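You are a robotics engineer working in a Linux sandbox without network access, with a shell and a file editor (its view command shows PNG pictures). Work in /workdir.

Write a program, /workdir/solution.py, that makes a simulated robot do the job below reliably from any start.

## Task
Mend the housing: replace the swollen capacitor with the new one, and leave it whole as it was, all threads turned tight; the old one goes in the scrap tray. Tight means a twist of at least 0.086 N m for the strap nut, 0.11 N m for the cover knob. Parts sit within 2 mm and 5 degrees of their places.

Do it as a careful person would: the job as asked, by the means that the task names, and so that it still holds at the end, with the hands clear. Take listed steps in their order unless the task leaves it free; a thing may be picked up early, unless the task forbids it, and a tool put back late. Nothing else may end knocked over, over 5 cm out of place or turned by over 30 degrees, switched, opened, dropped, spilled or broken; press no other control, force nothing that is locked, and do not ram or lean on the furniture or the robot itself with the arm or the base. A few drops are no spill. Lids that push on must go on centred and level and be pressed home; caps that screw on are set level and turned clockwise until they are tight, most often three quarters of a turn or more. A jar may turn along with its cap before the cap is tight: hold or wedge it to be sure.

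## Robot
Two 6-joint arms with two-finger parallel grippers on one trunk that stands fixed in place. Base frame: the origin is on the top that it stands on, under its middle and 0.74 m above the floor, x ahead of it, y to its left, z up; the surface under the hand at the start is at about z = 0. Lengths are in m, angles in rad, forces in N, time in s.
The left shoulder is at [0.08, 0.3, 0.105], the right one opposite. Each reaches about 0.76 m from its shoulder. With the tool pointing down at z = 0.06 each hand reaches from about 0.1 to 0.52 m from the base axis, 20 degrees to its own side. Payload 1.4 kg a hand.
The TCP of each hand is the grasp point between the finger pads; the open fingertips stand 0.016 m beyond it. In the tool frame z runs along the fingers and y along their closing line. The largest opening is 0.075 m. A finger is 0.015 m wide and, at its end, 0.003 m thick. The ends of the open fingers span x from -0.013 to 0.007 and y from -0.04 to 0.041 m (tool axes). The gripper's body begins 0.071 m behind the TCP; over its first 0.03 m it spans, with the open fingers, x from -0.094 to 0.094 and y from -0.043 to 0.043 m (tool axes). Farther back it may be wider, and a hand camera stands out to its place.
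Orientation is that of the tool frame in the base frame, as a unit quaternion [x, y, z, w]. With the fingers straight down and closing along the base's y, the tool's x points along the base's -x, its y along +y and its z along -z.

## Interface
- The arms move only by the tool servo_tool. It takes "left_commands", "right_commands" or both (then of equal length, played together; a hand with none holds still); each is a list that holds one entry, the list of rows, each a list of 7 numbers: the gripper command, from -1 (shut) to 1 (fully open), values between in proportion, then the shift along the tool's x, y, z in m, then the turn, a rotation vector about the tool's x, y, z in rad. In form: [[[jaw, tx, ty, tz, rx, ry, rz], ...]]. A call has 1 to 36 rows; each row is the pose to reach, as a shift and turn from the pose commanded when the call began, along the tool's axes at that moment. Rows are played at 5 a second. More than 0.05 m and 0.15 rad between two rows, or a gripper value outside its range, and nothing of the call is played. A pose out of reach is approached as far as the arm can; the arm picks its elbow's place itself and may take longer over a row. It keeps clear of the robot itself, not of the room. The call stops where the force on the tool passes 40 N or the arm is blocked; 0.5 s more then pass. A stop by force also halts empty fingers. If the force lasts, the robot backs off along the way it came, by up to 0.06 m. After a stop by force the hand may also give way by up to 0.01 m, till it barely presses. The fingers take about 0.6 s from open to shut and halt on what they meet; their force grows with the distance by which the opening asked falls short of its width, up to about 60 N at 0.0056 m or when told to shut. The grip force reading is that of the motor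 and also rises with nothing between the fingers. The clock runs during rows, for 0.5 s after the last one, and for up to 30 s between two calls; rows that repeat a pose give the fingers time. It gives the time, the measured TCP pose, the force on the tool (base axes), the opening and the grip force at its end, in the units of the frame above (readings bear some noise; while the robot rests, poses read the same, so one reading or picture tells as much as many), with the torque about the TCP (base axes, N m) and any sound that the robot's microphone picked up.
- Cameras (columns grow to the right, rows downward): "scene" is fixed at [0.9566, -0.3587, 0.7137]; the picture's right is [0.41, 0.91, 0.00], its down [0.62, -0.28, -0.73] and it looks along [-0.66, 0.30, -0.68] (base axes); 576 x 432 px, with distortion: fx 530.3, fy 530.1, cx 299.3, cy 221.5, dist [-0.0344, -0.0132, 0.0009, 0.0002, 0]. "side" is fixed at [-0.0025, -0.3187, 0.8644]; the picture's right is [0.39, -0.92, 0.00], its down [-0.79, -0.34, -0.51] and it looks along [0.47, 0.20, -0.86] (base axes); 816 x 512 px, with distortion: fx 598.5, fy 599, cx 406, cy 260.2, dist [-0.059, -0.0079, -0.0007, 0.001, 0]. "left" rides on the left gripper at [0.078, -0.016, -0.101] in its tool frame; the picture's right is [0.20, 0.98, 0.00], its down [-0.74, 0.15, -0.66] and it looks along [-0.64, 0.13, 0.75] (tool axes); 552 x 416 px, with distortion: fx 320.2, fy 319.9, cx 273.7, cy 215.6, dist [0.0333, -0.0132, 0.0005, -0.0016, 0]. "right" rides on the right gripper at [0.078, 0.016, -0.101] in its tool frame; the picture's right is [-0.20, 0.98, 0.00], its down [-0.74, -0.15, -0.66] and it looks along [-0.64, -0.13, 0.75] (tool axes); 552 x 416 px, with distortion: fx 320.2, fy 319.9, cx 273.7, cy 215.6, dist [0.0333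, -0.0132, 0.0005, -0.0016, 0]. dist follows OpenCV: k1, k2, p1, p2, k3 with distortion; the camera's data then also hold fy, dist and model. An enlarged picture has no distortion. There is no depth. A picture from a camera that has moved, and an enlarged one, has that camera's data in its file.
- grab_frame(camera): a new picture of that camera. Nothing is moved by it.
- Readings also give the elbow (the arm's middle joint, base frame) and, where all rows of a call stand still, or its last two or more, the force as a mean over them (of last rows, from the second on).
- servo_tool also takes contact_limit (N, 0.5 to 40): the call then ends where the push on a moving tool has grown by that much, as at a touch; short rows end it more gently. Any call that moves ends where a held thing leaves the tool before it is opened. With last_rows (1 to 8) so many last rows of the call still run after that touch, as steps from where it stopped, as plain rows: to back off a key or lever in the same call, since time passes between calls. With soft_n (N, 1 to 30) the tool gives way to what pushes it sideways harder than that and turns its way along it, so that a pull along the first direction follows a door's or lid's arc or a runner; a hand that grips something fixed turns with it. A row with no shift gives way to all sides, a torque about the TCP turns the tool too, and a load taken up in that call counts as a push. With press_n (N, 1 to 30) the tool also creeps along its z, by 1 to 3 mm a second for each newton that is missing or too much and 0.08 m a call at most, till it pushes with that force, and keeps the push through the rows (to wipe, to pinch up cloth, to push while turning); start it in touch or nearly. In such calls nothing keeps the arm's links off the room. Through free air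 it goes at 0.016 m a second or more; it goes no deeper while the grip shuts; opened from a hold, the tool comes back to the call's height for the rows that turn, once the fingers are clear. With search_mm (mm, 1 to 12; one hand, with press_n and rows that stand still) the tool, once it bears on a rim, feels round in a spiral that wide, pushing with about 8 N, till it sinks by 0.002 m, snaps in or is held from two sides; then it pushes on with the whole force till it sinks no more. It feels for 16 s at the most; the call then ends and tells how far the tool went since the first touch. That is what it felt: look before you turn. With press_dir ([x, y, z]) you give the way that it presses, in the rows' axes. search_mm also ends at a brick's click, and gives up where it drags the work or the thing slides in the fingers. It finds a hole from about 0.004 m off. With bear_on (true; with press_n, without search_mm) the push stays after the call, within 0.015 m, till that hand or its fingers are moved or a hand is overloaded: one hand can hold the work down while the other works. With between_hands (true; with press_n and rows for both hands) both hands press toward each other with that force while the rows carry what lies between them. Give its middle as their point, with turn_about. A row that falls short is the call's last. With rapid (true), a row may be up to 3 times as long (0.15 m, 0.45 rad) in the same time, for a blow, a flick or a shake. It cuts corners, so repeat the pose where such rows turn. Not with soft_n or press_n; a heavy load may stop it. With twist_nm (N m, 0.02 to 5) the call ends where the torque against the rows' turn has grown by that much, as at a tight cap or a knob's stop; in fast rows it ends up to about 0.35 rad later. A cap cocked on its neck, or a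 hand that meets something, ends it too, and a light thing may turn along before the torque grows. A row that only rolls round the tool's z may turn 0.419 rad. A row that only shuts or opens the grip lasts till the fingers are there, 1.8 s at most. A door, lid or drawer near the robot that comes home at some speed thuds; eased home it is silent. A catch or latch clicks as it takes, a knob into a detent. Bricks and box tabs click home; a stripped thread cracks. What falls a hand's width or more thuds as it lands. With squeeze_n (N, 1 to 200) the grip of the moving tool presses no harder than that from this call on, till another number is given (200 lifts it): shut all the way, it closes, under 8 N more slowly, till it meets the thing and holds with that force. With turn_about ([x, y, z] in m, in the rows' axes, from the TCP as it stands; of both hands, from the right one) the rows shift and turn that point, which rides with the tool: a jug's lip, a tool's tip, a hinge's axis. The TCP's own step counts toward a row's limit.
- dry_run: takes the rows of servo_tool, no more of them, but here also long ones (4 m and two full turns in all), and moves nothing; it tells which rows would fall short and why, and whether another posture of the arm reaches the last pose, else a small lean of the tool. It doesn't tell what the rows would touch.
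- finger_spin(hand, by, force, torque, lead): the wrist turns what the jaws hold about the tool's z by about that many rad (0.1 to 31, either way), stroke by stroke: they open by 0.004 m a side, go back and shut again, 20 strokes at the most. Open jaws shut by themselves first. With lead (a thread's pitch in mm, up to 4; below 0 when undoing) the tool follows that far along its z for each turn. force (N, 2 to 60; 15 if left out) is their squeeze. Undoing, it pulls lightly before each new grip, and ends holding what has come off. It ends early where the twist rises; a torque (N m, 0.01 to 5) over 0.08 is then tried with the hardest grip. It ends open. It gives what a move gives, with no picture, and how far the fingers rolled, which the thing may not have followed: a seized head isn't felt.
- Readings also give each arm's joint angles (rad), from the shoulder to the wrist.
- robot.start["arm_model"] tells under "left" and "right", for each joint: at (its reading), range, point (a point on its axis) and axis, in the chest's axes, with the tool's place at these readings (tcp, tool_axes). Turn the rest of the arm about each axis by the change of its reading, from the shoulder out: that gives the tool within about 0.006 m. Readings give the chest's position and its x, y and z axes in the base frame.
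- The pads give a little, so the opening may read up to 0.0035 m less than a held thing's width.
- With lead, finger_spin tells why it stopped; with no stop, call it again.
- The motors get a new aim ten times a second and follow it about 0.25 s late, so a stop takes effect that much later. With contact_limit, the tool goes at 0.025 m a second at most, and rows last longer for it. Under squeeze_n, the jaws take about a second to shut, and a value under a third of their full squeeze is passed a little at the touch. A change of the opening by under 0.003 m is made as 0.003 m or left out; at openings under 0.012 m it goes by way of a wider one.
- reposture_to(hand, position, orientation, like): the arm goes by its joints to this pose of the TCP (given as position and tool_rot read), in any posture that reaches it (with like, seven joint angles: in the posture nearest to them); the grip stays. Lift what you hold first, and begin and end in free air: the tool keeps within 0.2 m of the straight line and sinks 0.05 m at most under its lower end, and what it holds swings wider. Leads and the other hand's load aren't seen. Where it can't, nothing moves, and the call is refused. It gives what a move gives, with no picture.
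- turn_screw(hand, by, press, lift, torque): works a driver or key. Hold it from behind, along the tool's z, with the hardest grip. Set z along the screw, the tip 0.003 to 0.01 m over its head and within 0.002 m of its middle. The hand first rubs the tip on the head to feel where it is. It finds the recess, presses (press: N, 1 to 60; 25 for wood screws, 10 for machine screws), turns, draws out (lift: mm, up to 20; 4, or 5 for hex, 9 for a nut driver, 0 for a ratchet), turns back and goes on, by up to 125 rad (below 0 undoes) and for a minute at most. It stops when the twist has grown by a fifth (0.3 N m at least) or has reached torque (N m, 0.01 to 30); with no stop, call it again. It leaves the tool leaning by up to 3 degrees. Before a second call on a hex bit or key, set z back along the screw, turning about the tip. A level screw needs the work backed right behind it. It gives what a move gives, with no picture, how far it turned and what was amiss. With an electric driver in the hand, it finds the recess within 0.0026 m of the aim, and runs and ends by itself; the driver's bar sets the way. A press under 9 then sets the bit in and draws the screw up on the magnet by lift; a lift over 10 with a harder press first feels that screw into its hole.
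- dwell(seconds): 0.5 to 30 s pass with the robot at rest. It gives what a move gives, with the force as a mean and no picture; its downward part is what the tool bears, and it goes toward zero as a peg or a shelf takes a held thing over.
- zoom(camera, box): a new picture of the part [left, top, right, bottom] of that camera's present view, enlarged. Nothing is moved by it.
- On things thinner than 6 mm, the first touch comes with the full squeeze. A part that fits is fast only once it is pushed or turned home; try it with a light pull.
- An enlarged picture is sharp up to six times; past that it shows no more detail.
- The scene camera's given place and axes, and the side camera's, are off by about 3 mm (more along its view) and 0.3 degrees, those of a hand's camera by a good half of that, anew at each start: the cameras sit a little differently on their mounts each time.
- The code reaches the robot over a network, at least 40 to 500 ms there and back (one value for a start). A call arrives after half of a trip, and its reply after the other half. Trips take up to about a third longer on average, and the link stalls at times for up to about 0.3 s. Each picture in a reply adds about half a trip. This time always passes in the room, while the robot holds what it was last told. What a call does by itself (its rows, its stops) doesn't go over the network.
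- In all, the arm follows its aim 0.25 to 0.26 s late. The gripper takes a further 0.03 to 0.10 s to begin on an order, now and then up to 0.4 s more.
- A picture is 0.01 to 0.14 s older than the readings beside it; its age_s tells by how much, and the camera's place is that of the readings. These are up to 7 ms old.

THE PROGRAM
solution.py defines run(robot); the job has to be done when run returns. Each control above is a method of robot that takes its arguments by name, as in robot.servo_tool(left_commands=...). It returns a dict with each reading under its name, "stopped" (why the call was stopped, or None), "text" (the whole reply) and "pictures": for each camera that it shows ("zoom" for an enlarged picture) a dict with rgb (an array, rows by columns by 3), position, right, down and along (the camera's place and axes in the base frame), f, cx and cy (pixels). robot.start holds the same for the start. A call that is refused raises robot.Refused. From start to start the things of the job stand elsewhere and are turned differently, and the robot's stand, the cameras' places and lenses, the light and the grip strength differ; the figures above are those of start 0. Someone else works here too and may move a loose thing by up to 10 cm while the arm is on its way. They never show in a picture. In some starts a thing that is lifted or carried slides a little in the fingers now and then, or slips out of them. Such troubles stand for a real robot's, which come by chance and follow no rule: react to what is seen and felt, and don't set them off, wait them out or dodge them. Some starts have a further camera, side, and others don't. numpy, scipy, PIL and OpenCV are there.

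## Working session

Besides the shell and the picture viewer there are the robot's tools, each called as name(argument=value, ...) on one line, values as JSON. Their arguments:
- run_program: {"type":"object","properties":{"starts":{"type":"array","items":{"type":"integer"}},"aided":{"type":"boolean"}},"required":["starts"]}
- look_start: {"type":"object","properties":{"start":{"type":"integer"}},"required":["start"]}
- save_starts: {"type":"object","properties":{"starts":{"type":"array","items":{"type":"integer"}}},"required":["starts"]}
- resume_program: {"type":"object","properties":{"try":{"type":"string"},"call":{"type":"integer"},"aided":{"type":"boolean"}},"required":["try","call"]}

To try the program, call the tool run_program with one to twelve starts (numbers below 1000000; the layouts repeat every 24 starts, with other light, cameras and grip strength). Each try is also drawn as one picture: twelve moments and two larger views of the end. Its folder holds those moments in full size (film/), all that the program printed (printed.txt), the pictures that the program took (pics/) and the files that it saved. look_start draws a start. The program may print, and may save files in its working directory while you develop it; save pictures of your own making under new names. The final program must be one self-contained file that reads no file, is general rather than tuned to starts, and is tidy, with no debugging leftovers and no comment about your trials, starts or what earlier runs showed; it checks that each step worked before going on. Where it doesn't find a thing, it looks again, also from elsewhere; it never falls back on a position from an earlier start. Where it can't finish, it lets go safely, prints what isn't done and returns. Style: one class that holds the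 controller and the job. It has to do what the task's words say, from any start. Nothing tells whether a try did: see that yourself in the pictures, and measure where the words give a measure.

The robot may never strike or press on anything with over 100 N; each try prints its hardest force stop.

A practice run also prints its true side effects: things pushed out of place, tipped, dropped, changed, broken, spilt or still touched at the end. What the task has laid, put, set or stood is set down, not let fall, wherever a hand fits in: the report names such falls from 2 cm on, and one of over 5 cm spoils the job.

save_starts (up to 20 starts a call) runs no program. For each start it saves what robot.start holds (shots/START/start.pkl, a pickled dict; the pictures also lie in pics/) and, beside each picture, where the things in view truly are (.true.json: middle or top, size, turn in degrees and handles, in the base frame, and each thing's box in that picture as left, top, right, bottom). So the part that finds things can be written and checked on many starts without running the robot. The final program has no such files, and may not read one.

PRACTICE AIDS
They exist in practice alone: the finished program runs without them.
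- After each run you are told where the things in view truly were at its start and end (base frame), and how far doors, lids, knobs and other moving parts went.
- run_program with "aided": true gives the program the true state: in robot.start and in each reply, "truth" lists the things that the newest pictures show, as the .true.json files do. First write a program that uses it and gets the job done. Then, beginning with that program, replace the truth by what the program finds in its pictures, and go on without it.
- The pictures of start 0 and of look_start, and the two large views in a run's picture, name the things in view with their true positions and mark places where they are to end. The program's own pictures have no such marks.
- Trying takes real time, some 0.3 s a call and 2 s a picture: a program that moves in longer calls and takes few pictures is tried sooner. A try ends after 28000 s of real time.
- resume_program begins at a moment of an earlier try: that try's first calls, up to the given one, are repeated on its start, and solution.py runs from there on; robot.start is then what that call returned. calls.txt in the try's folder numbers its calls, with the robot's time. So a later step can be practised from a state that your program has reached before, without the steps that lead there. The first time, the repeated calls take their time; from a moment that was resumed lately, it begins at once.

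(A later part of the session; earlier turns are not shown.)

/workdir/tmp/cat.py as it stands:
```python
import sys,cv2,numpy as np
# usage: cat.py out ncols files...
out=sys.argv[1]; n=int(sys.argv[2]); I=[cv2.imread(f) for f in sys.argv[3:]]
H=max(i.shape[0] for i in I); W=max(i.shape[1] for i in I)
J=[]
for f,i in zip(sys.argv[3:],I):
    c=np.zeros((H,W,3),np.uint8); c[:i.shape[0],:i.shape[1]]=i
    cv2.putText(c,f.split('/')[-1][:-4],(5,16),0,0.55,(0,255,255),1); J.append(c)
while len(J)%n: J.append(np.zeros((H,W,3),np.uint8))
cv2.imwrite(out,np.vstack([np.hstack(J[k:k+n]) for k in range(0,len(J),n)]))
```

View /workdir/tmp/a.png

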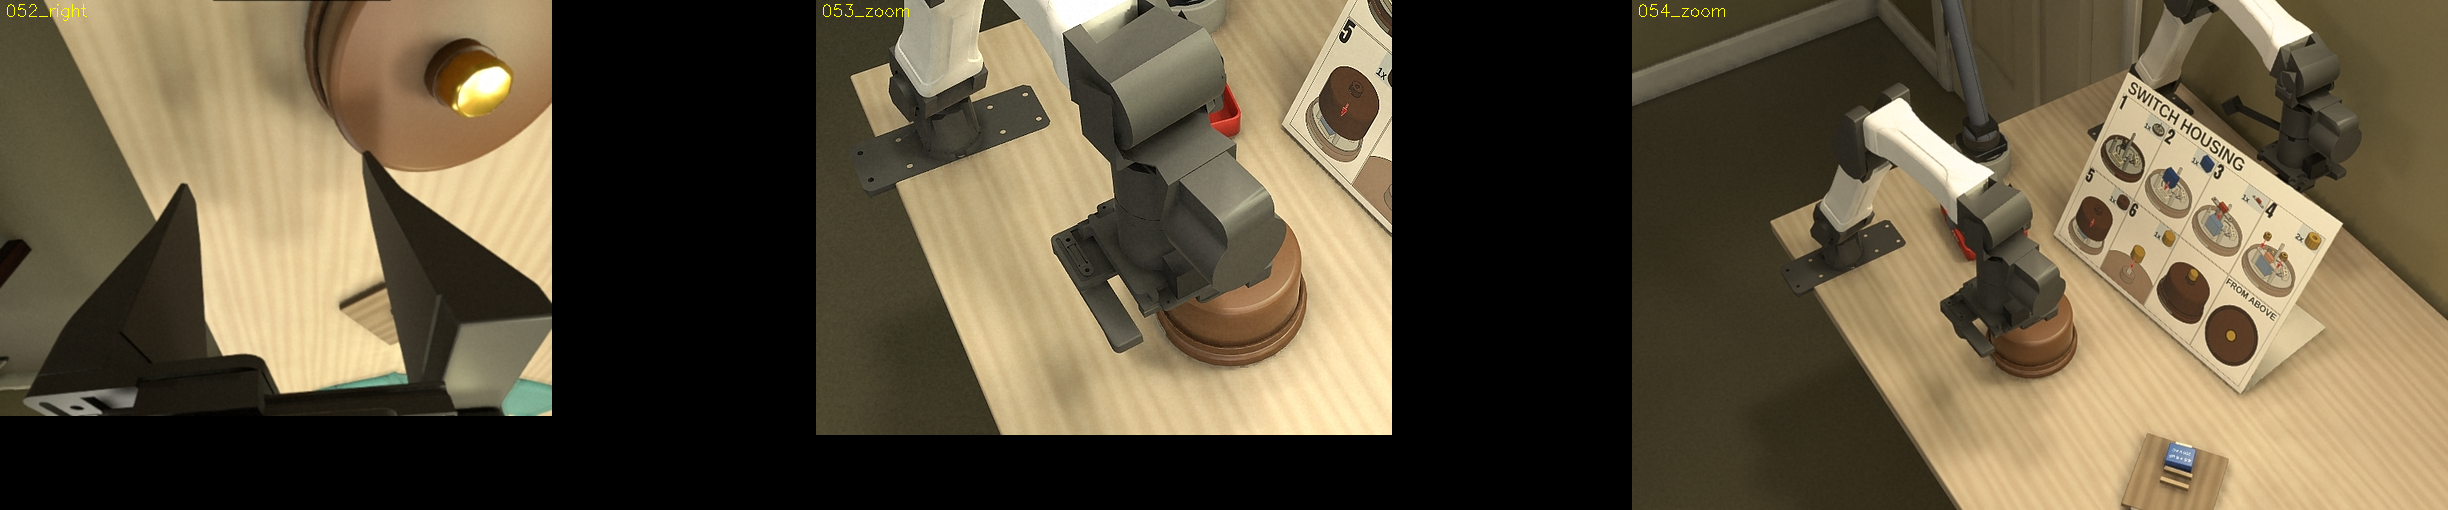

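```bash
cd /workdir; mkdir -p dev; cat > dev/base.py <<'E'
import numpy as np, cv2, time, pickle
from scipy.spatial.transform import Rotation as Rot
from scipy.optimize import least_squares
np.set_printoptions(precision=4, suppress=True, linewidth=160)
J=[0,1,3,4,5,6]
def rv(v): return Rot.from_rotvec(v).as_matrix()
def lg(R): return Rot.from_matrix(R).as_rotvec()
def T(R,p):
    M=np.eye(4); M[:3,:3]=R; M[:3,3]=p; return M
def inv(M): return T(M[:3,:3].T,-M[:3,:3].T@M[:3,3])
class Arm:
    def __init__(s,start,h):
        m=start['arm_model'][h]; c=np.array(start['chest position'])
        s.at=np.array(m['at'])[J]; s.rng=np.array(m['range'])[J]
        s.pt=np.array(m['point'])[J]+c; s.ax=np.array(m['axis'])[J]; s.ax/=np.linalg.norm(s.ax,axis=1)[:,None]
        s.T0=T(Rot.from_matrix(np.array(m['tool_axes']).T).as_matrix(),np.array(m['tcp'])+c)
    def chain(s,q):
        M=np.eye(4); P=[];A=[]
        for i in range(6):
            P.append(M[:3,:3]@s.pt[i]+M[:3,3]); A.append(M[:3,:3]@s.ax[i])
            R=rv(s.ax[i]*(q[i]-s.at[i])); M=M@T(R,s.pt[i]-R@s.pt[i])
        return M@s.T0,np.array(P),np.array(A)
    def fk(s,q): return s.chain(q)[0]
    def ik(s,G,q0,margin=0.02):
        q=np.array(q0,float)
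        for it in range(40):
            M,P,A=s.chain(q)
            e=np.r_[G[:3,3]-M[:3,3],0.2*lg(G[:3,:3]@M[:3,:3].T)]
            if np.linalg.norm(e)<1e-5: break
            Jm=np.vstack([np.cross(A,M[:3,3]-P).T,0.2*A.T])
            d=np.linalg.solve(Jm.T@Jm+1e-5*np.eye(6),Jm.T@e)
            q=np.clip(q+d*min(1,0.5/np.abs(d).max()),s.rng[:,0]+margin,s.rng[:,1]-margin)
        return q,np.linalg.norm(e)
DOWN=np.diag([-1.,1,-1])
def tool(p,yaw,lean=0,leandir=0):
    """yaw: heading of the tool's -x; lean: fingers tip toward leandir"""
    R=rv([0,0,yaw])@DOWN
    R=rv(lean*np.array([np.sin(leandir),-np.cos(leandir),0]))@R
    return T(R,p)
class Dev:
    def __init__(s,robot,h):
        s.r=robot; s.h=h; s.last=robot.start; s.log=[]; s.jaw=1
        s.arm=Arm(robot.start,h) if 'arm_model' in robot.start else Arm(pickle.load(open('/workdir/shots/16/start.pkl','rb')),h)
    def pose(s): return T(Rot.from_quat(s.last[s.h+'_tool_rot']).as_matrix(),s.last[s.h+'_position'])
    def q(s): return np.array(s.last[s.h+'_joint angles'])[J]
    def rows(s,Ms,**k):
        M0=inv(s.pose()); rows=[]
        for M in Ms:
            D=M0@M; rows.append([float(s.jaw),*D[:3,3],*lg(D[:3,:3])])
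        s.last=s.r.servo_tool(**{s.h+'_commands':[rows]},**k); return s.last
    def line(s,G,step=0.03,astep=0.12,**k):
        M=s.pose(); d=G[:3,3]-M[:3,3]; w=lg(G[:3,:3]@M[:3,:3].T)
        n=int(max(1,np.ceil(np.linalg.norm(d)/step),np.ceil(np.linalg.norm(w)/astep)))
        return s.rows([T(rv(w*(i+1)/n)@M[:3,:3],M[:3,3]+d*(i+1)/n) for i in range(n)],**k)
    def joint(s,q1):
        q0=s.q(); n=int(max(1,np.ceil(np.abs(q1-q0).sum()/0.13)))
        Ms=[s.arm.fk(q0+(q1-q0)*(i+1)/n) for i in range(n)]
        for i in range(0,n,30): s.rows(Ms[i:i+30])
    def go(s,G,n=2):
        for i in range(n): s.line(G)
    def grip(s,jaw,**k):
        s.jaw=jaw; s.last=s.r.servo_tool(**{s.h+'_commands':[[[jaw,0,0,0,0,0,0]]]},**k); return s.last
    def snap(s,tag='',cam=None,box=None):
        cam=cam or s.h
        r=s.r.zoom(camera=cam,box=box) if box else s.r.grab_frame(camera=cam)
        p=r['pictures']['zoom' if box else cam]
        s.log.append(dict(tag=tag,cam=cam,pic=p,rd={k:v for k,v in s.last.items() if k not in('pictures','text')},truth=r.get('truth')))
        cv2.imwrite('s%02d_%s.png'%(len(s.log)-1,tag),p['rgb'][...,::-1])
        return p
    def save(s): pickle.dump(dict(log=s.log,start=s.r.start),open('log.pkl','wb'))
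    def show(s,tag=''):
        r=s.last;h=s.h
        print(tag,'t',r['t'],'p',r[h+'_position'],'F',r[h+'_wrist_force'],'Tq',r[h+'_wrist_torque'],'gap',r[h+'_finger_gap'],r[h+'_grip_force'],'stop',r['stopped'],[l for l in r['text'].split('\n') if not l.startswith(('left_','right_','chest','t:','right joints','left joints'))])
def thing(r,name):
    for t in r['truth']:
        if t['name']==name: return t
E
cat > dev/exp1.py <<'E'
def run(robot):
    H=np.array(thing(robot.start,'brown switch housing')['centre']); H[2]=0
    h='right' if H[1]<0 else 'left'
    D=Dev(robot,h); a=D.arm
    rs=np.random.RandomState(1)
    az=np.arctan2(*(H-a.pt[0])[1::-1])
    M=D.pose(); M[2,3]=0.145; D.line(M)
    n=0
    for roll in [0,0,0,0,0.5,1.0,1.5,1.5,1.0,0.5,0,0,0,-0.5,-1.0,-1.5,-1.5,-1,-0.5,0,0,0,0,0]:
        for tr in range(200):
            lean=rs.uniform(0,0.35) if roll==0 else rs.uniform(0,0.15)
            yaw=az+roll+rs.uniform(-.1,.1)
            off=rs.uniform(-0.05,0.0)
            p=H+[np.cos(yaw)*off,np.sin(yaw)*off,rs.uniform(0.14,0.2)]+np.r_[rs.uniform(-.015,.015,2),0]
            G=tool(p,yaw,lean,az)
            q,e=a.ik(G,D.q())
            if e<1e-4: break
        else: continue
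        D.joint(q); D.line(G); robot.dwell(seconds=0.5); D.last=robot.dwell(seconds=0.5)
        E=inv(G)@D.pose(); E2=inv(a.fk(D.q()))@D.pose()
        print(roll,'track',E[:3,3]*1000,np.degrees(lg(E[:3,:3])),'fk',E2[:3,3]*1000,np.degrees(lg(E2[:3,:3])))
        D.snap('v')
    D.save()
E
cat dev/base.py dev/exp1.py > solution.py
```

```text
(no output)
```

run_program(starts=[16,4,40], aided=true)

```text
start 16: the program ran to its end; ended at 118 s after 121 calls; force stops 0; side effects: none; picture: runs/005_start16/film.png
truly, at the start (base frame, m): brown switch housing middle [0.376, -0.137, 0.049], turned -17.0 degrees; housing cover middle [0.376, -0.137, 0.052], turned -17.0 degrees; new capacitor middle [0.67, -0.077, 0.021], turned 40.0 degrees; cover knob middle [0.376, -0.137, 0.097], turned -17.0 degrees; scrap top [0.13, -0.075, 0.004], turned -9.0 degrees; switch housing leaflet middle [0.406, 0.135, 0.133], turned 8.0 degrees; scrap tray middle [0.13, -0.075, 0.015], turned -9.0 degrees; spares board middle [0.692, -0.102, 0.01], turned 36.0 degrees
truly, at the end (base frame, m): brown switch housing middle [0.376, -0.137, 0.049], turned -17.0 degrees; housing cover middle [0.376, -0.137, 0.052], turned -17.0 degrees; new capacitor middle [0.67, -0.077, 0.021], turned 40.0 degrees; cover knob middle [0.376, -0.137, 0.097], turned -17.0 degrees; scrap top [0.13, -0.075, 0.004], turned -9.0 degrees; switch housing leaflet middle [0.406, 0.135, 0.133], turned 8.0 degrees; scrap tray middle [0.13, -0.075, 0.015], turned -9.0 degrees; spares board middle [0.692, -0.102, 0.01], turned 36.0 degrees
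 [ 0.583   0.1946 -0.3154] [-0.0091  0.1201  0.2852] fk [-0.2806  0.4152  0.1341] [ 0.0038  0.0675 -0.012 ]
0 track [ 0.4478  0.6677 -0.4273] [ 0.0081 -0.024  -0.1262] fk [ 0.0244  0.3836 -0.2949] [-0.0551  0.1031 -0.0031]
0.5 track [ 0.8218 -0.3611 -0.7466] [ 0.3238 -0.1535  0.2333] fk [ 0.2113 -0.0837  0.2344] [-0.0325  0.0699  0.0364]
1.0 track [0.8754 0.508  2.9395] [-0.5768  0.2642  0.026 ] fk [-0.1907  0.068   0.2901] [-0.0909 -0.0961 -0.0538]
1.5 track [-0.1199  0.9952  1.1358] [-0.2851 -0.0265 -0.1891] fk [0.0943 0.1281 0.1674] [0.0196 0.0379 0.017 ]
1.5 track [-0.5593 -0.1784 -3.0461] [ 0.6176  0.0396 -0.1636] fk [0.153  0.0402 0.0511] [-0.0382  0.0747 -0.0151]
1.0 track [-0.1332 -1.0477 -0.0118] [0.0863 0.0877 0.0429] fk [-0.1683  0.0407  0.1017] [-0.036   0.0329  0.0547]
0.5 track [0.1651 0.0799 1.2177] [ 0.0886 -0.0235  0.1437] fk [-0.2234  0.4716 -0.0588] [-0.0182 -0.1098 -0.0869]
0 track [-0.0455 -0.025   0.3443] [0.0854 0.2592 0.215 ] fk [-0.3991  0.4236 -0.0099] [ 0.0567 -0.0365  0.0339]
0 track [ 0.1548  0.435  -0.0225] [-0.3503 -0.5323 -0.0607] fk [ 0.1545  0.0509 -0.2299] [ 0.0111 -0.0452  0.0712]
0 track [-0.9864  0.5324 -0.6226] [ 0.1596 -0.3769  0.0212] fk [0.3143 0.3378 0.2883] [ 0.0046  0.0344 -0.0715]
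-0.5 track [ 0.7293 -0.8819  1.5313] [0.3266 0.5705 0.108 ] fk [ 0.3072  0.0499 -0.0846] [-0.0652  0.0509  0.0516]
-1.0 track [0.5735 0.7922 0.574 ] [0.1868 0.1873 0.1112] fk [ 0.4288 -0.3537 -0.2931] [0.0621 0.0094 0.0084]
-1.5 track [ 0.9092 -0.0098  0.7423] [ 0.0841  0.2165 -0.1422] fk [-0.0195 -0.2446  0.1893] [ 0.0282  0.0651 -0.0315]
-1.5 track [ 0.1022 -0.9007 -0.1977] [-0.0753 -0.1725  0.1673] fk [-0.2986 -0.304  -0.1695] [ 0.0358 -0.1038  0.0611]
-1 track [-0.3753 -0.0025  0.1162] [-0.2966  0.0643 -0.0165] fk [ 0.1597  0.468  -0.265 ] [-0.1332 -0.0071 -0.0956]
-0.5 track [-0.0011  0.3983 -0.1007] [ 0.1369  0.3355 -0.228 ] fk [-0.1078 -0.3337 -0.05  ] [0.0099 0.0678 0.0581]
0 track [-0.0237 -0.2138  1.4569] [ 0.0806  0.1475 -0.0795] fk [ 0.0128  0.0094 -0.2187] [ 0.1221 -0.0986 -0.0642]
0 track [ 0.1247  0.4176 -0.4199] [ 0.0088  0.0145 -0.2007] fk [0.0627 0.3191 0.0502] [ 0.0733 -0.0165 -0.0883]
0 track [-0.3824  0.9064  0.2647] [-0.1566 -0.0333  0.2193] fk [0.1572 0.1654 0.1135] [-0.0317 -0.0972  0.1135]
0 track [1.1961 0.4276 0.6523] [-0.0388  0.1226 -0.166 ] fk [ 0.2961 -0.1148  0.0296] [0.0256 0.0779 0.1039]
0 track [-0.5457 -1.8525  0.2922] [ 0.262   0.2457 -0.1195] fk [-0.0617  0.3161 -0.2015] [-0.0029 -0.0353 -0.0631]

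start 4: the program ran to its end; ended at 126 s after 121 calls; force stops 0; side effects: none; picture: runs/005_start4/film.png
truly, at the start (base frame, m): brown switch housing middle [0.337, 0.157, 0.049], turned -173.0 degrees; housing cover middle [0.337, 0.157, 0.052], turned -173.0 degrees; new capacitor middle [0.192, 0.096, 0.021], turned -38.0 degrees; cover knob middle [0.337, 0.157, 0.097], turned -173.0 degrees; scrap top [0.648, 0.101, 0.004], turned -180.0 degrees; switch housing leaflet middle [0.464, -0.147, 0.133], turned 168.0 degrees; spares board middle [0.147, 0.115, 0.01], turned -168.0 degrees; scrap tray middle [0.648, 0.101, 0.015], turned -180.0 degrees
truly, at the end (base frame, m): brown switch housing middle [0.337, 0.157, 0.049], turned -173.0 degrees; housing cover middle [0.337, 0.157, 0.052], turned -173.0 degrees; new capacitor middle [0.192, 0.096, 0.021], turned -38.0 degrees; cover knob middle [0.337, 0.157, 0.097], turned -173.0 degrees; scrap top [0.648, 0.101, 0.004], turned -180.0 degrees; switch housing leaflet middle [0.464, -0.147, 0.133], turned 168.0 degrees; spares board middle [0.147, 0.115, 0.01], turned -168.0 degrees; scrap tray middle [0.648, 0.101, 0.015], turned -180.0 degrees
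 -0.3582  1.5715] [ 0.1695  0.7157 -0.1353] fk [-0.365  -0.1508 -0.4088] [ 0.0169 -0.0333  0.0339]
0 track [-0.0259  1.1879 -1.1299] [-0.1661 -0.2141 -0.1121] fk [ 0.3154 -0.2649 -0.2422] [ 0.0156 -0.0844  0.1385]
0.5 track [-0.4578  0.0258 -0.3549] [-0.0851 -0.1763 -0.4412] fk [-0.2072 -0.1004  0.1846] [ 0.0489  0.0254 -0.1294]
1.0 track [ 0.8903 -1.5466  0.3122] [0.009  0.1411 0.1682] fk [ 0.072  -0.248  -0.2138] [ 0.0697 -0.0214  0.0368]
1.5 track [0.5344 1.6441 1.0576] [-0.4973  0.0686 -0.1144] fk [-0.077   0.1803  0.0497] [-0.0783  0.0316 -0.1384]
1.5 track [-0.1218  1.4923  1.601 ] [-0.2197 -0.0162  0.3925] fk [ 0.4434  0.238  -0.2704] [0.0719 0.0475 0.086 ]
1.0 track [ 1.1568 -0.5829 -0.4517] [-0.2549  0.0206  0.1845] fk [ 0.1883  0.2288 -0.2248] [-0.0536 -0.0518 -0.0025]
0.5 track [-0.7544 -0.0652  0.1629] [-0.1526  0.1099  0.256 ] fk [ 0.0805 -0.0868 -0.0113] [-0.0185 -0.0621  0.0477]
0 track [ 0.8965 -1.3542 -0.0183] [0.1826 0.0188 0.0023] fk [0.339  0.0698 0.0188] [-0.0165  0.0062  0.1208]
0 track [0.584  0.4037 0.0663] [-0.1233 -0.1448  0.0085] fk [-0.2033 -0.2588 -0.2211] [ 0.0569 -0.0836 -0.0931]
0 track [-0.0665 -0.0661 -0.1939] [ 0.0476  0.0218 -0.1198] fk [-0.1266 -0.1591  0.139 ] [ 0.0112  0.0506 -0.024 ]
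-0.5 track [ 1.4094  1.0694 -0.4767] [-0.1243  0.157   0.1911] fk [ 0.1819 -0.259   0.3293] [0.101  0.1782 0.0052]
-1.0 track [-0.4094 -0.0722 -1.0882] [-0.1476 -0.5096  0.0027] fk [-0.5486  0.0712 -0.0171] [ 0.0236 -0.1242 -0.1108]
-1.5 track [0.4622 0.0182 2.0328] [0.4558 0.0251 0.199 ] fk [ 0.5181 -0.2851 -0.0491] [ 0.0721 -0.0957 -0.0895]
-1.5 track [0.0905 1.1858 0.1762] [-0.1835 -0.0812  0.2399] fk [ 0.1141 -0.0147 -0.145 ] [-0.024   0.0015  0.0285]
-1 track [ 0.6033 -0.5931 -0.0183] [-0.1177  0.1631 -0.1665] fk [-0.2323 -0.2238 -0.1041] [-0.0427 -0.066   0.0048]
-0.5 track [-0.5797  0.4929  0.544 ] [ 0.1997  0.015  -0.236 ] fk [-0.2713 -0.2285 -0.3005] [ 0.0329 -0.0417  0.0502]
0 track [ 0.0007  0.7307 -0.0248] [-0.166  -0.0518 -0.1445] fk [-0.0729 -0.1534 -0.1267] [-0.0704 -0.0496 -0.0588]
0 track [-0.3571 -0.7083 -0.2919] [-0.0814 -0.0905 -0.0483] fk [ 0.4565  0.0547 -0.1383] [-0.0596  0.0568 -0.0428]
0 track [ 1.2992 -0.3352 -0.778 ] [0.1224 0.011  0.0211] fk [0.3398 0.1576 0.047 ] [-0.001   0.1035 -0.017 ]
0 track [-0.8218  1.0115 -0.1155] [-0.0008 -0.2627  0.2428] fk [ 0.2836  0.1828 -0.3845] [ 0.0587 -0.0037 -0.0488]
0 track [1.4822 0.0734 0.3167] [-0.019   0.4688 -0.023 ] fk [ 0.0589 -0.317  -0.003 ] [0.1303 0.0182 0.0316]

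start 40: the program ran to its end; ended at 145 s after 121 calls; force stops 0; side effects: none; picture: runs/005_start40/film.png
truly, at the start (base frame, m): brown switch housing middle [0.376, -0.137, 0.049], turned -17.0 degrees; housing cover middle [0.376, -0.137, 0.052], turned -17.0 degrees; new capacitor middle [0.67, -0.077, 0.021], turned 40.0 degrees; cover knob middle [0.376, -0.137, 0.097], turned -17.0 degrees; scrap top [0.13, -0.075, 0.004], turned -9.0 degrees; switch housing leaflet middle [0.406, 0.135, 0.133], turned 8.0 degrees; scrap tray middle [0.13, -0.075, 0.015], turned -9.0 degrees; spares board middle [0.692, -0.102, 0.01], turned 36.0 degrees
truly, at the end (base frame, m): brown switch housing middle [0.376, -0.137, 0.049], turned -17.0 degrees; housing cover middle [0.376, -0.137, 0.052], turned -17.0 degrees; new capacitor middle [0.67, -0.077, 0.021], turned 40.0 degrees; cover knob middle [0.376, -0.137, 0.097], turned -17.0 degrees; switch housing leaflet middle [0.406, 0.135, 0.133], turned 8.0 degrees; scrap tray middle [0.13, -0.075, 0.015], turned -9.0 degrees; spares board middle [0.692, -0.102, 0.01], turned 36.0 degrees
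 0.0316] [-0.153   0.199   0.2541] fk [-0.0383 -0.2496 -0.1924] [-0.1257 -0.0189 -0.0102]
0 track [ 0.2568  0.8018 -0.6851] [-0.0978 -0.1613 -0.2556] fk [-0.0513  0.3723 -0.0618] [ 0.0463 -0.0223 -0.0958]
0.5 track [ 0.5045 -0.3327 -0.8211] [ 0.2159 -0.2188  0.0472] fk [0.1788 0.3702 0.4245] [-0.0851  0.1152 -0.1156]
1.0 track [0.7416 0.2357 1.6511] [-0.4201  0.0951 -0.1706] fk [-0.2316  0.4338 -0.4122] [ 0.0114 -0.1092 -0.0454]
1.5 track [-1.1424  0.1877  0.6051] [ 0.0344  0.0219 -0.2287] fk [ 0.3878  0.4201 -0.0252] [-0.0247  0.0717  0.0656]
1.5 track [-1.4151  0.3518 -1.3529] [ 0.1731  0.1993 -0.2006] fk [0.2658 0.5018 0.0575] [-0.0042  0.0285  0.1545]
1.0 track [-0.9397 -0.2288  0.465 ] [-0.0847 -0.0696  0.0181] fk [ 0.344  -0.1896  0.1621] [-0.0229  0.0454  0.0628]
0.5 track [ 0.7852 -0.0709  1.3084] [0.0182 0.3325 0.2625] fk [0.2527 0.1318 0.2325] [-0.0771  0.1246  0.0077]
0 track [-0.3926  0.4437  0.5354] [-0.1287  0.197   0.3193] fk [-0.2602  0.3149  0.2243] [-0.0931 -0.0313 -0.1167]
0 track [-0.0623  0.9392 -1.2166] [-0.0481 -0.221   0.1077] fk [-0.1226 -0.2822 -0.3227] [ 0.0183 -0.0735  0.1412]
0 track [-0.0897 -0.1126 -0.2856] [ 0.1493 -0.0115 -0.2377] fk [ 0.1589 -0.2374  0.1238] [-0.0192  0.0622 -0.0068]
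-0.5 track [-0.2354 -0.4155  0.2351] [ 0.2305 -0.0044  0.0649] fk [ 0.288  -0.2023 -0.3631] [ 0.0441 -0.0447 -0.0729]
-1.0 track [-0.0766  0.3653  0.4737] [0.1474 0.4407 0.0755] fk [-0.1357 -0.226   0.2016] [0.0563 0.0861 0.0629]
-1.5 track [ 0.7174  0.6311 -0.0055] [ 0.0806 -0.0537  0.2218] fk [-0.0832  0.5811  0.0438] [-0.0441 -0.043   0.0794]
-1.5 track [-0.7371 -0.077  -0.3308] [-0.1748 -0.1045  0.0369] fk [ 0.0382  0.0327 -0.6092] [-0.0576 -0.0194  0.0221]
-1 track [0.711  0.5441 0.1927] [-0.1096 -0.0919 -0.1795] fk [-0.0073  0.1731  0.0105] [ 0.0186 -0.0259 -0.1703]
-0.5 track [-0.5924  0.2434 -0.0955] [ 0.0312  0.102  -0.0349] fk [-0.0438 -0.4298 -0.2907] [-0.0023  0.05   -0.002 ]
0 track [0.6577 0.0399 0.4841] [ 0.0095 -0.1126 -0.2479] fk [ 0.2447 -0.0853 -0.0489] [-0.0495  0.0441  0.0816]
0 track [-0.1338  0.255  -0.3638] [ 0.0671 -0.0927  0.1206] fk [0.0345 0.0744 0.1557] [ 0.0219  0.051  -0.0208]
0 track [-0.0535 -0.339   0.6201] [-0.1069  0.1001 -0.0743] fk [-0.0693  0.2109  0.0335] [-0.0125 -0.0737 -0.086 ]
0 track [-0.4893 -0.1283 -0.0027] [ 0.1478 -0.1909 -0.1119] fk [-0.0183  0.2562 -0.1941] [-0.0116  0.0187 -0.0379]
0 track [-0.2591 -0.3526 -1.0454] [0.1095 0.081  0.2301] fk [-0.1968 -0.4912  0.1487] [ 0.018  -0.0117  0.0238]
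```

```bash
cd /workdir; ls runs; d=$(ls -d runs/*start16 | tail -1); python3 tmp/cat.py tmp/a.png 4 $d/s0[0-9]*.png $d/s1[0-5]*.png;  python3 -c "
import cv2;i=cv2.imread('tmp/a.png');cv2.imwrite('tmp/a.png',cv2.resize(i,None,fx=.7,fy=.7,interpolation=cv2.INTER_AREA))"
```

```text
003_start16
004_start16
005_start16
005_start4
005_start40
```

View /workdir/tmp/a.png

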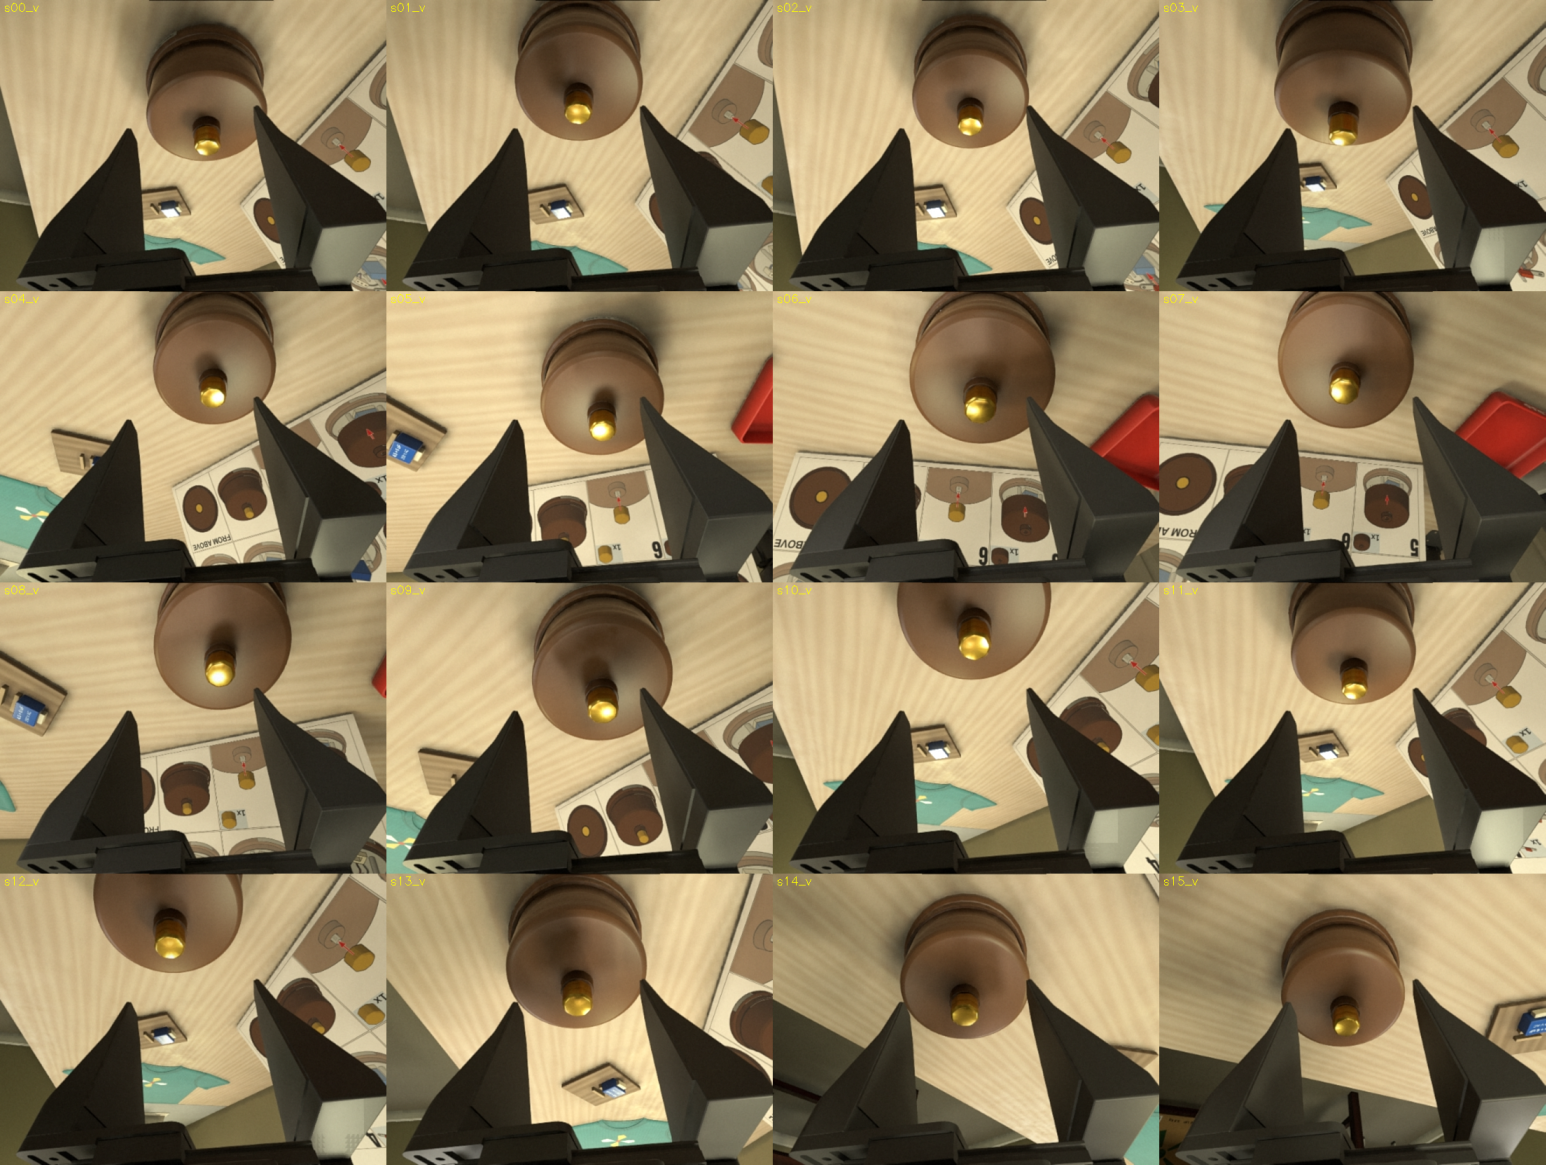

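```bash
cd /workdir; cat > dev/vis.py <<'E'
import numpy as np, cv2, pickle, json, sys
sys.path.insert(0,'/workdir/dev')
from base import *
def camT(p): return T(Rot.from_matrix(np.array([p['right'],p['down'],p['along']]).T).as_matrix(),p['position'])
def proj(p,C,X):
    Y=(np.asarray(X,float)-C[:3,3])@C[:3,:3]
    x=Y[...,0]/Y[...,2]; y=Y[...,1]/Y[...,2]
    if 'dist' in p:
        k1,k2,p1,p2,k3=p['dist']; r2=x*x+y*y; g=1+r2*(k1+r2*(k2+r2*k3))
        x,y=x*g+2*p1*x*y+p2*(r2+2*x*x), y*g+p1*(r2+2*y*y)+2*p2*x*y
    return np.stack([p['f']*x+p['cx'],p.get('fy',p['f'])*y+p['cy']],-1)
def rays(p,uv):
    uv=np.asarray(uv,float).reshape(-1,1,2)
    K=np.array([[p['f'],0,p['cx']],[0,p.get('fy',p['f']),p['cy']],[0,0,1]])
    xy=cv2.undistortPoints(uv,K,np.array(p.get('dist',[0,0,0,0,0]),float))[:,0]
    return np.c_[xy,np.ones(len(xy))]
def onplane(p,C,uv,z):
    d=rays(p,uv)@C[:3,:3].T; return C[:3,3]+d*((z-C[2,3])/d[:,2])[:,None]
def circ(c,r,z,n=90):
    a=np.linspace(0,2*np.pi,n,endpoint=False); return np.c_[c[0]+r*np.cos(a),c[1]+r*np.sin(a),np.full(n,z)]
def dots(im,uv,col=(0,255,0),s=1,r=1):
    for u in np.reshape(uv,(-1,2)):
        if np.all(np.abs(u)<1e4): cv2.circle(im,(int(round(((u[0]+.5)*s-.5)*16)),int(round(((u[1]+.5)*s-.5)*16))),int(r*16),col,-1,cv2.LINE_AA,4)
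def loadpic(f):
    p=json.load(open(f.replace('.png','.json'))); p['rgb']=cv2.imread(f)[...,::-1].copy(); return p
E
cat > tmp/o1.py <<'E'
import sys; sys.path.insert(0,'dev')
from vis import *
out=[]
for run,H in (('005_start16',[0.376,-0.137]),('005_start40',[0.376,-0.137]),('005_start4',[0.337,0.157])):
  L=pickle.load(open(f'runs/{run}/log.pkl','rb'))['log']
  row=[]
  for i in (0,6,15):
    p=L[i]['pic']; im=p['rgb'].copy(); C=camT(p)
    for r,z in ((.07,0),(.07,.016),(.062,.072),(.0125,.106)):
        dots(im,proj(p,C,circ(H,r,z)),r=.8)
    row.append(im)
  out.append(np.hstack(row))
cv2.imwrite('tmp/a.png',np.vstack(out)[...,::-1])
E
python3 tmp/o1.py
```

```text
(no output)
```

View /workdir/tmp/a.png

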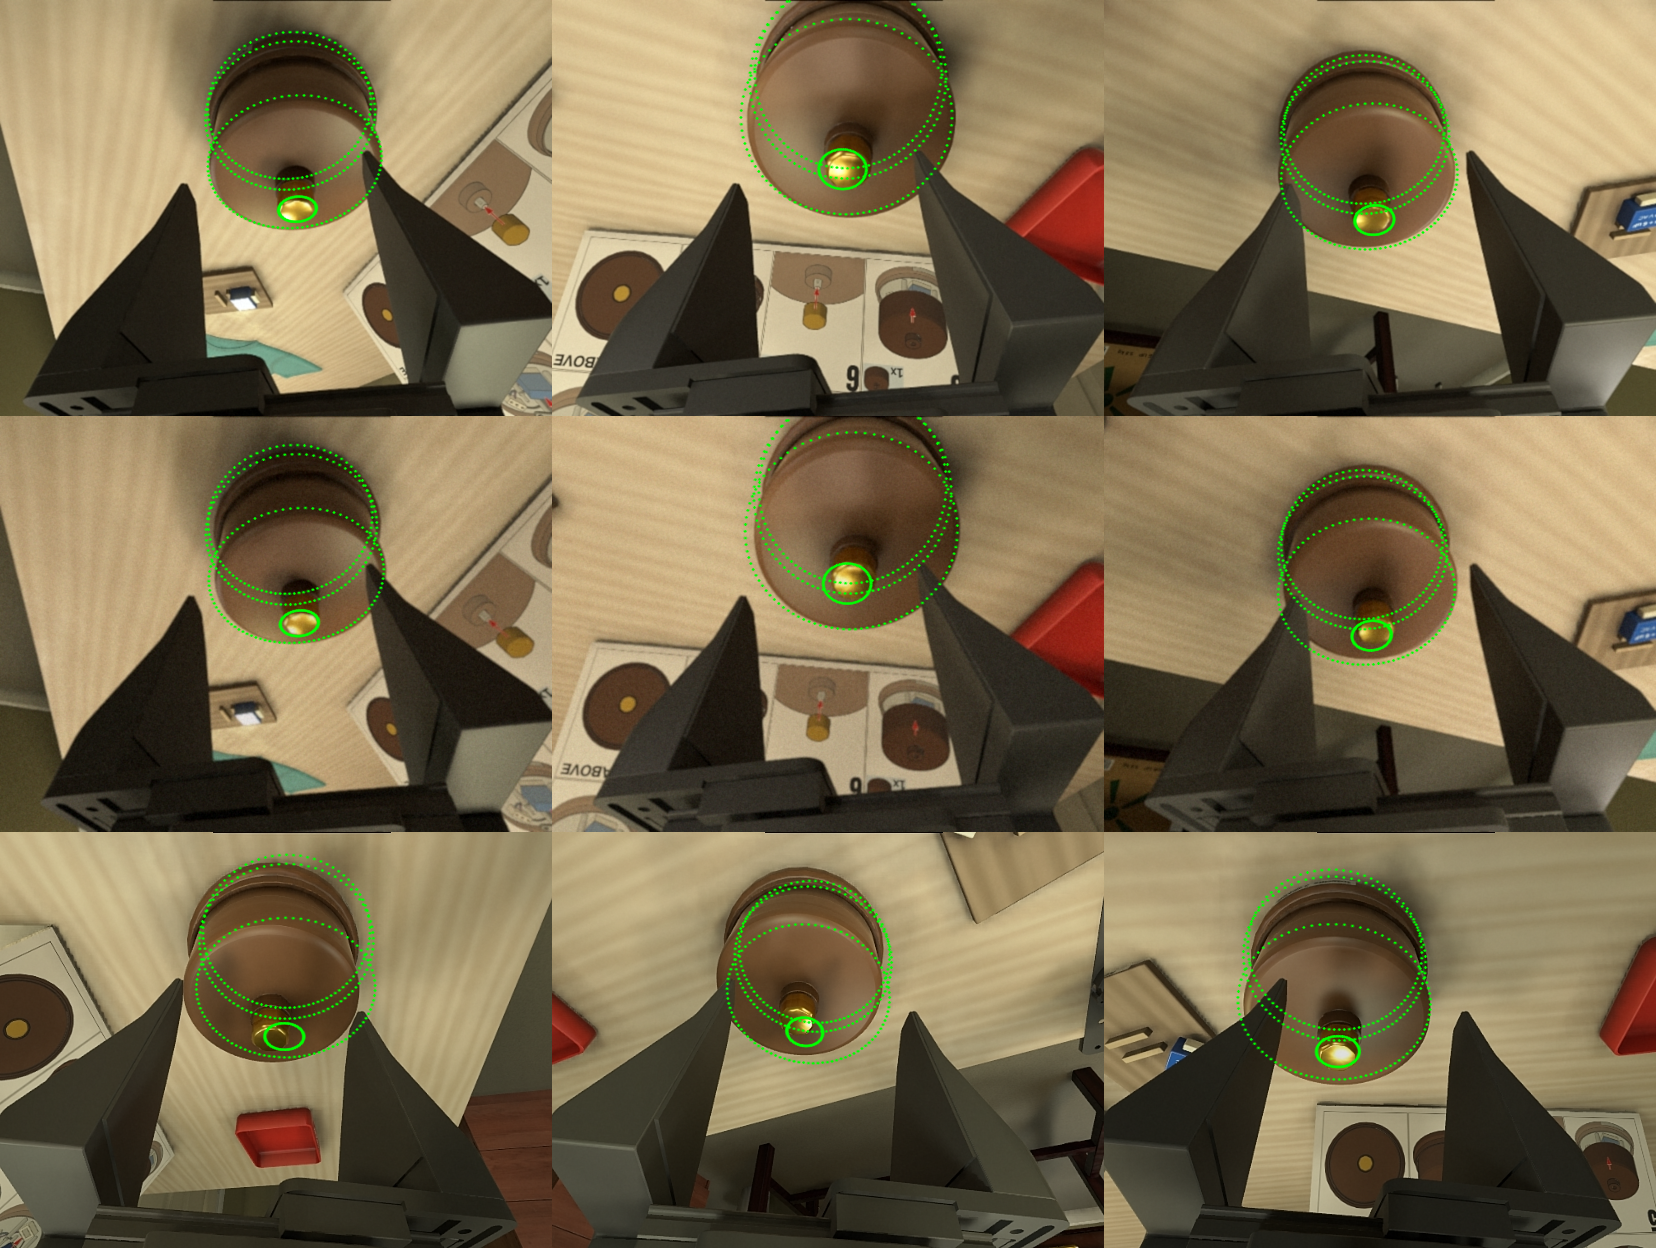

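```bash
cd /workdir; cat > tmp/o2.py <<'E'
import sys; sys.path.insert(0,'dev')
from vis import *
for f in ['shots/%d/start.pkl'%s for s in (0,1,2,3,16)]+['runs/005_start40/log.pkl']:
    d=pickle.load(open(f,'rb')); d=d.get('start',d)
    for h in ('left','right'):
        p=d['pictures'][h]; M=T(Rot.from_quat(d[h+'_tool_rot']).as_matrix(),d[h+'_position']); E=inv(M)@camT(p)
        print(f,h,E[:3,3],np.degrees(lg(E[:3,:3])),p['f'],p['cx'],p['cy'],p['dist'],p['rgb'].shape)
p=loadpic('runs/003_start16/pics/010_zoom.png'); C=camT(p)
s=2; im=cv2.resize(p['rgb'],None,fx=s,fy=s,interpolation=cv2.INTER_CUBIC)
H=[0.376,-0.137]
for r,z in ((.07,0),(.07,.016),(.062,.072),(.0125,.106)):
    dots(im,proj(p,C,circ(H,r,z)),s=s,r=1)
cv2.imwrite('tmp/a.png',im[...,::-1])
E
python3 tmp/o2.py
```

```text
shots/0/start.pkl left [ 0.0784 -0.0168 -0.1011] [-34.2888 -27.9229  74.7265] 320.2 273.7 215.6 [ 0.0333 -0.0132  0.0005 -0.0016  0.    ] (416, 552, 3)
shots/0/start.pkl right [ 0.0778  0.0146 -0.1018] [-29.5145 -36.2513  96.8792] 320.2 273.7 215.6 [ 0.0333 -0.0132  0.0005 -0.0016  0.    ] (416, 552, 3)
shots/1/start.pkl left [ 0.0769 -0.0164 -0.1011] [-34.4564 -27.8179  74.7659] 320.2 273.7 215.6 [ 0.0333 -0.0132  0.0005 -0.0016  0.    ] (416, 552, 3)
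shots/1/start.pkl right [ 0.0768  0.0168 -0.1017] [-29.5079 -36.2254  96.8346] 320.2 273.7 215.6 [ 0.0333 -0.0132  0.0005 -0.0016  0.    ] (416, 552, 3)
shots/2/start.pkl left [ 0.0771 -0.0152 -0.1011] [-34.3643 -27.8571  74.7723] 320.2 273.7 215.6 [ 0.0333 -0.0132  0.0005 -0.0016  0.    ] (416, 552, 3)
shots/2/start.pkl right [ 0.0782  0.0171 -0.102 ] [-29.6266 -36.2228  96.9342] 320.2 273.7 215.6 [ 0.0333 -0.0132  0.0005 -0.0016  0.    ] (416, 552, 3)
shots/3/start.pkl left [ 0.0779 -0.015  -0.101 ] [-34.3721 -27.9333  74.7621] 320.2 273.7 215.6 [ 0.0333 -0.0132  0.0005 -0.0016  0.    ] (416, 552, 3)
shots/3/start.pkl right [ 0.0787  0.0167 -0.1018] [-29.5277 -36.2263  96.8128] 320.2 273.7 215.6 [ 0.0333 -0.0132  0.0005 -0.0016  0.    ] (416, 552, 3)
shots/16/start.pkl left [ 0.0783 -0.0155 -0.1013] [-34.3231 -28.0253  74.6997] 320.2 273.7 215.6 [ 0.0333 -0.0132  0.0005 -0.0016  0.    ] (416, 552, 3)
shots/16/start.pkl right [ 0.0788  0.0163 -0.1018] [-29.4083 -36.268   96.7911] 320.2 273.7 215.6 [ 0.0333 -0.0132  0.0005 -0.0016  0.    ] (416, 552, 3)
runs/005_start40/log.pkl left [ 0.077  -0.016  -0.1012] [-34.4842 -27.9622  74.697 ] 320.2 273.7 215.6 [ 0.0333 -0.0132  0.0005 -0.0016  0.    ] (416, 552, 3)
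runs/005_start40/log.pkl right [ 0.077   0.0169 -0.1015] [-29.5255 -36.2805  96.7622] 320.2 273.7 215.6 [ 0.0333 -0.0132  0.0005 -0.0016  0.    ] (416, 552, 3)
```

View /workdir/tmp/a.png

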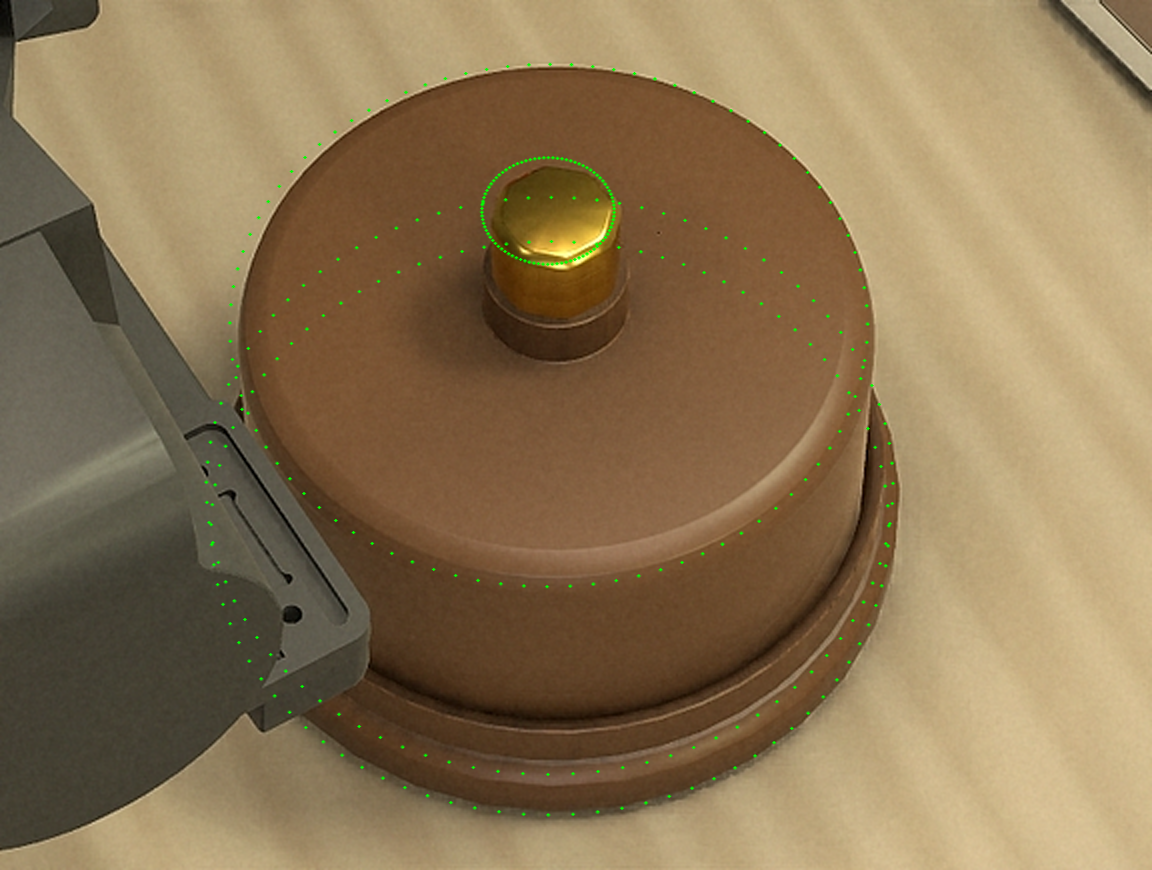

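```bash
cd /workdir; cat > dev/edge.py <<'E'
from vis import *
from scipy.ndimage import map_coordinates
def prep(p,sig=0.8):
    if 'img' not in p:
        p['img']=cv2.GaussianBlur(np.log(p['rgb'].astype(np.float32)+20),(0,0),sig)
    return p['img']
def samp(img,uv):
    uv=np.asarray(uv,np.float32); sh=uv.shape[:-1]; u=uv.reshape(sh[0],-1,2)
    return cv2.remap(img,u[...,0],u[...,1],cv2.INTER_CUBIC,borderMode=cv2.BORDER_REPLICATE).reshape(*sh,-1)
def profiles(img,uv,n,R,st=0.5,w=2):
    s=np.arange(-R-st,R+st*1.5,st); t=np.c_[-n[:,1],n[:,0]]
    P=sum(samp(img,uv[:,None]+s[None,:,None]*n[:,None]+k*t[:,None]) for k in range(-w,w+1))/(2*w+1)
    return s[1:-1],(P[:,2:]-P[:,:-2])/(2*st)
def revolve(c,eye,r,z,rho=0,n=72):
    """outline of a torus (tube radius rho) as seen from eye; points and tangents"""
    a=np.linspace(0,2*np.pi,n,endpoint=False); e=np.c_[np.cos(a),np.sin(a),0*a]; t=np.c_[-e[:,1],e[:,0],0*a]
    X=np.r_[c[:2],z]+r*e
    v=X-eye; m=np.cross(t,v); m/=np.linalg.norm(m,axis=1)[:,None]; m*=np.sign((m*e).sum(1))[:,None]
    return X+rho*m,t,m,e
E
cat > tmp/o3.py <<'E'
import sys; sys.path.insert(0,'dev')
from edge import *
L=pickle.load(open('runs/005_start4/log.pkl','rb'))['log']
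L2=pickle.load(open('runs/005_start40/log.pkl','rb'))['log']
a=[cv2.resize(l['pic']['rgb'][0:270,150:410],None,fx=3,fy=3,interpolation=cv2.INTER_CUBIC) for l in (L[0],L2[15])]
cv2.imwrite('tmp/a.png',np.hstack(a)[...,::-1])
E
python3 tmp/o3.py
```

```text
(no output)
```

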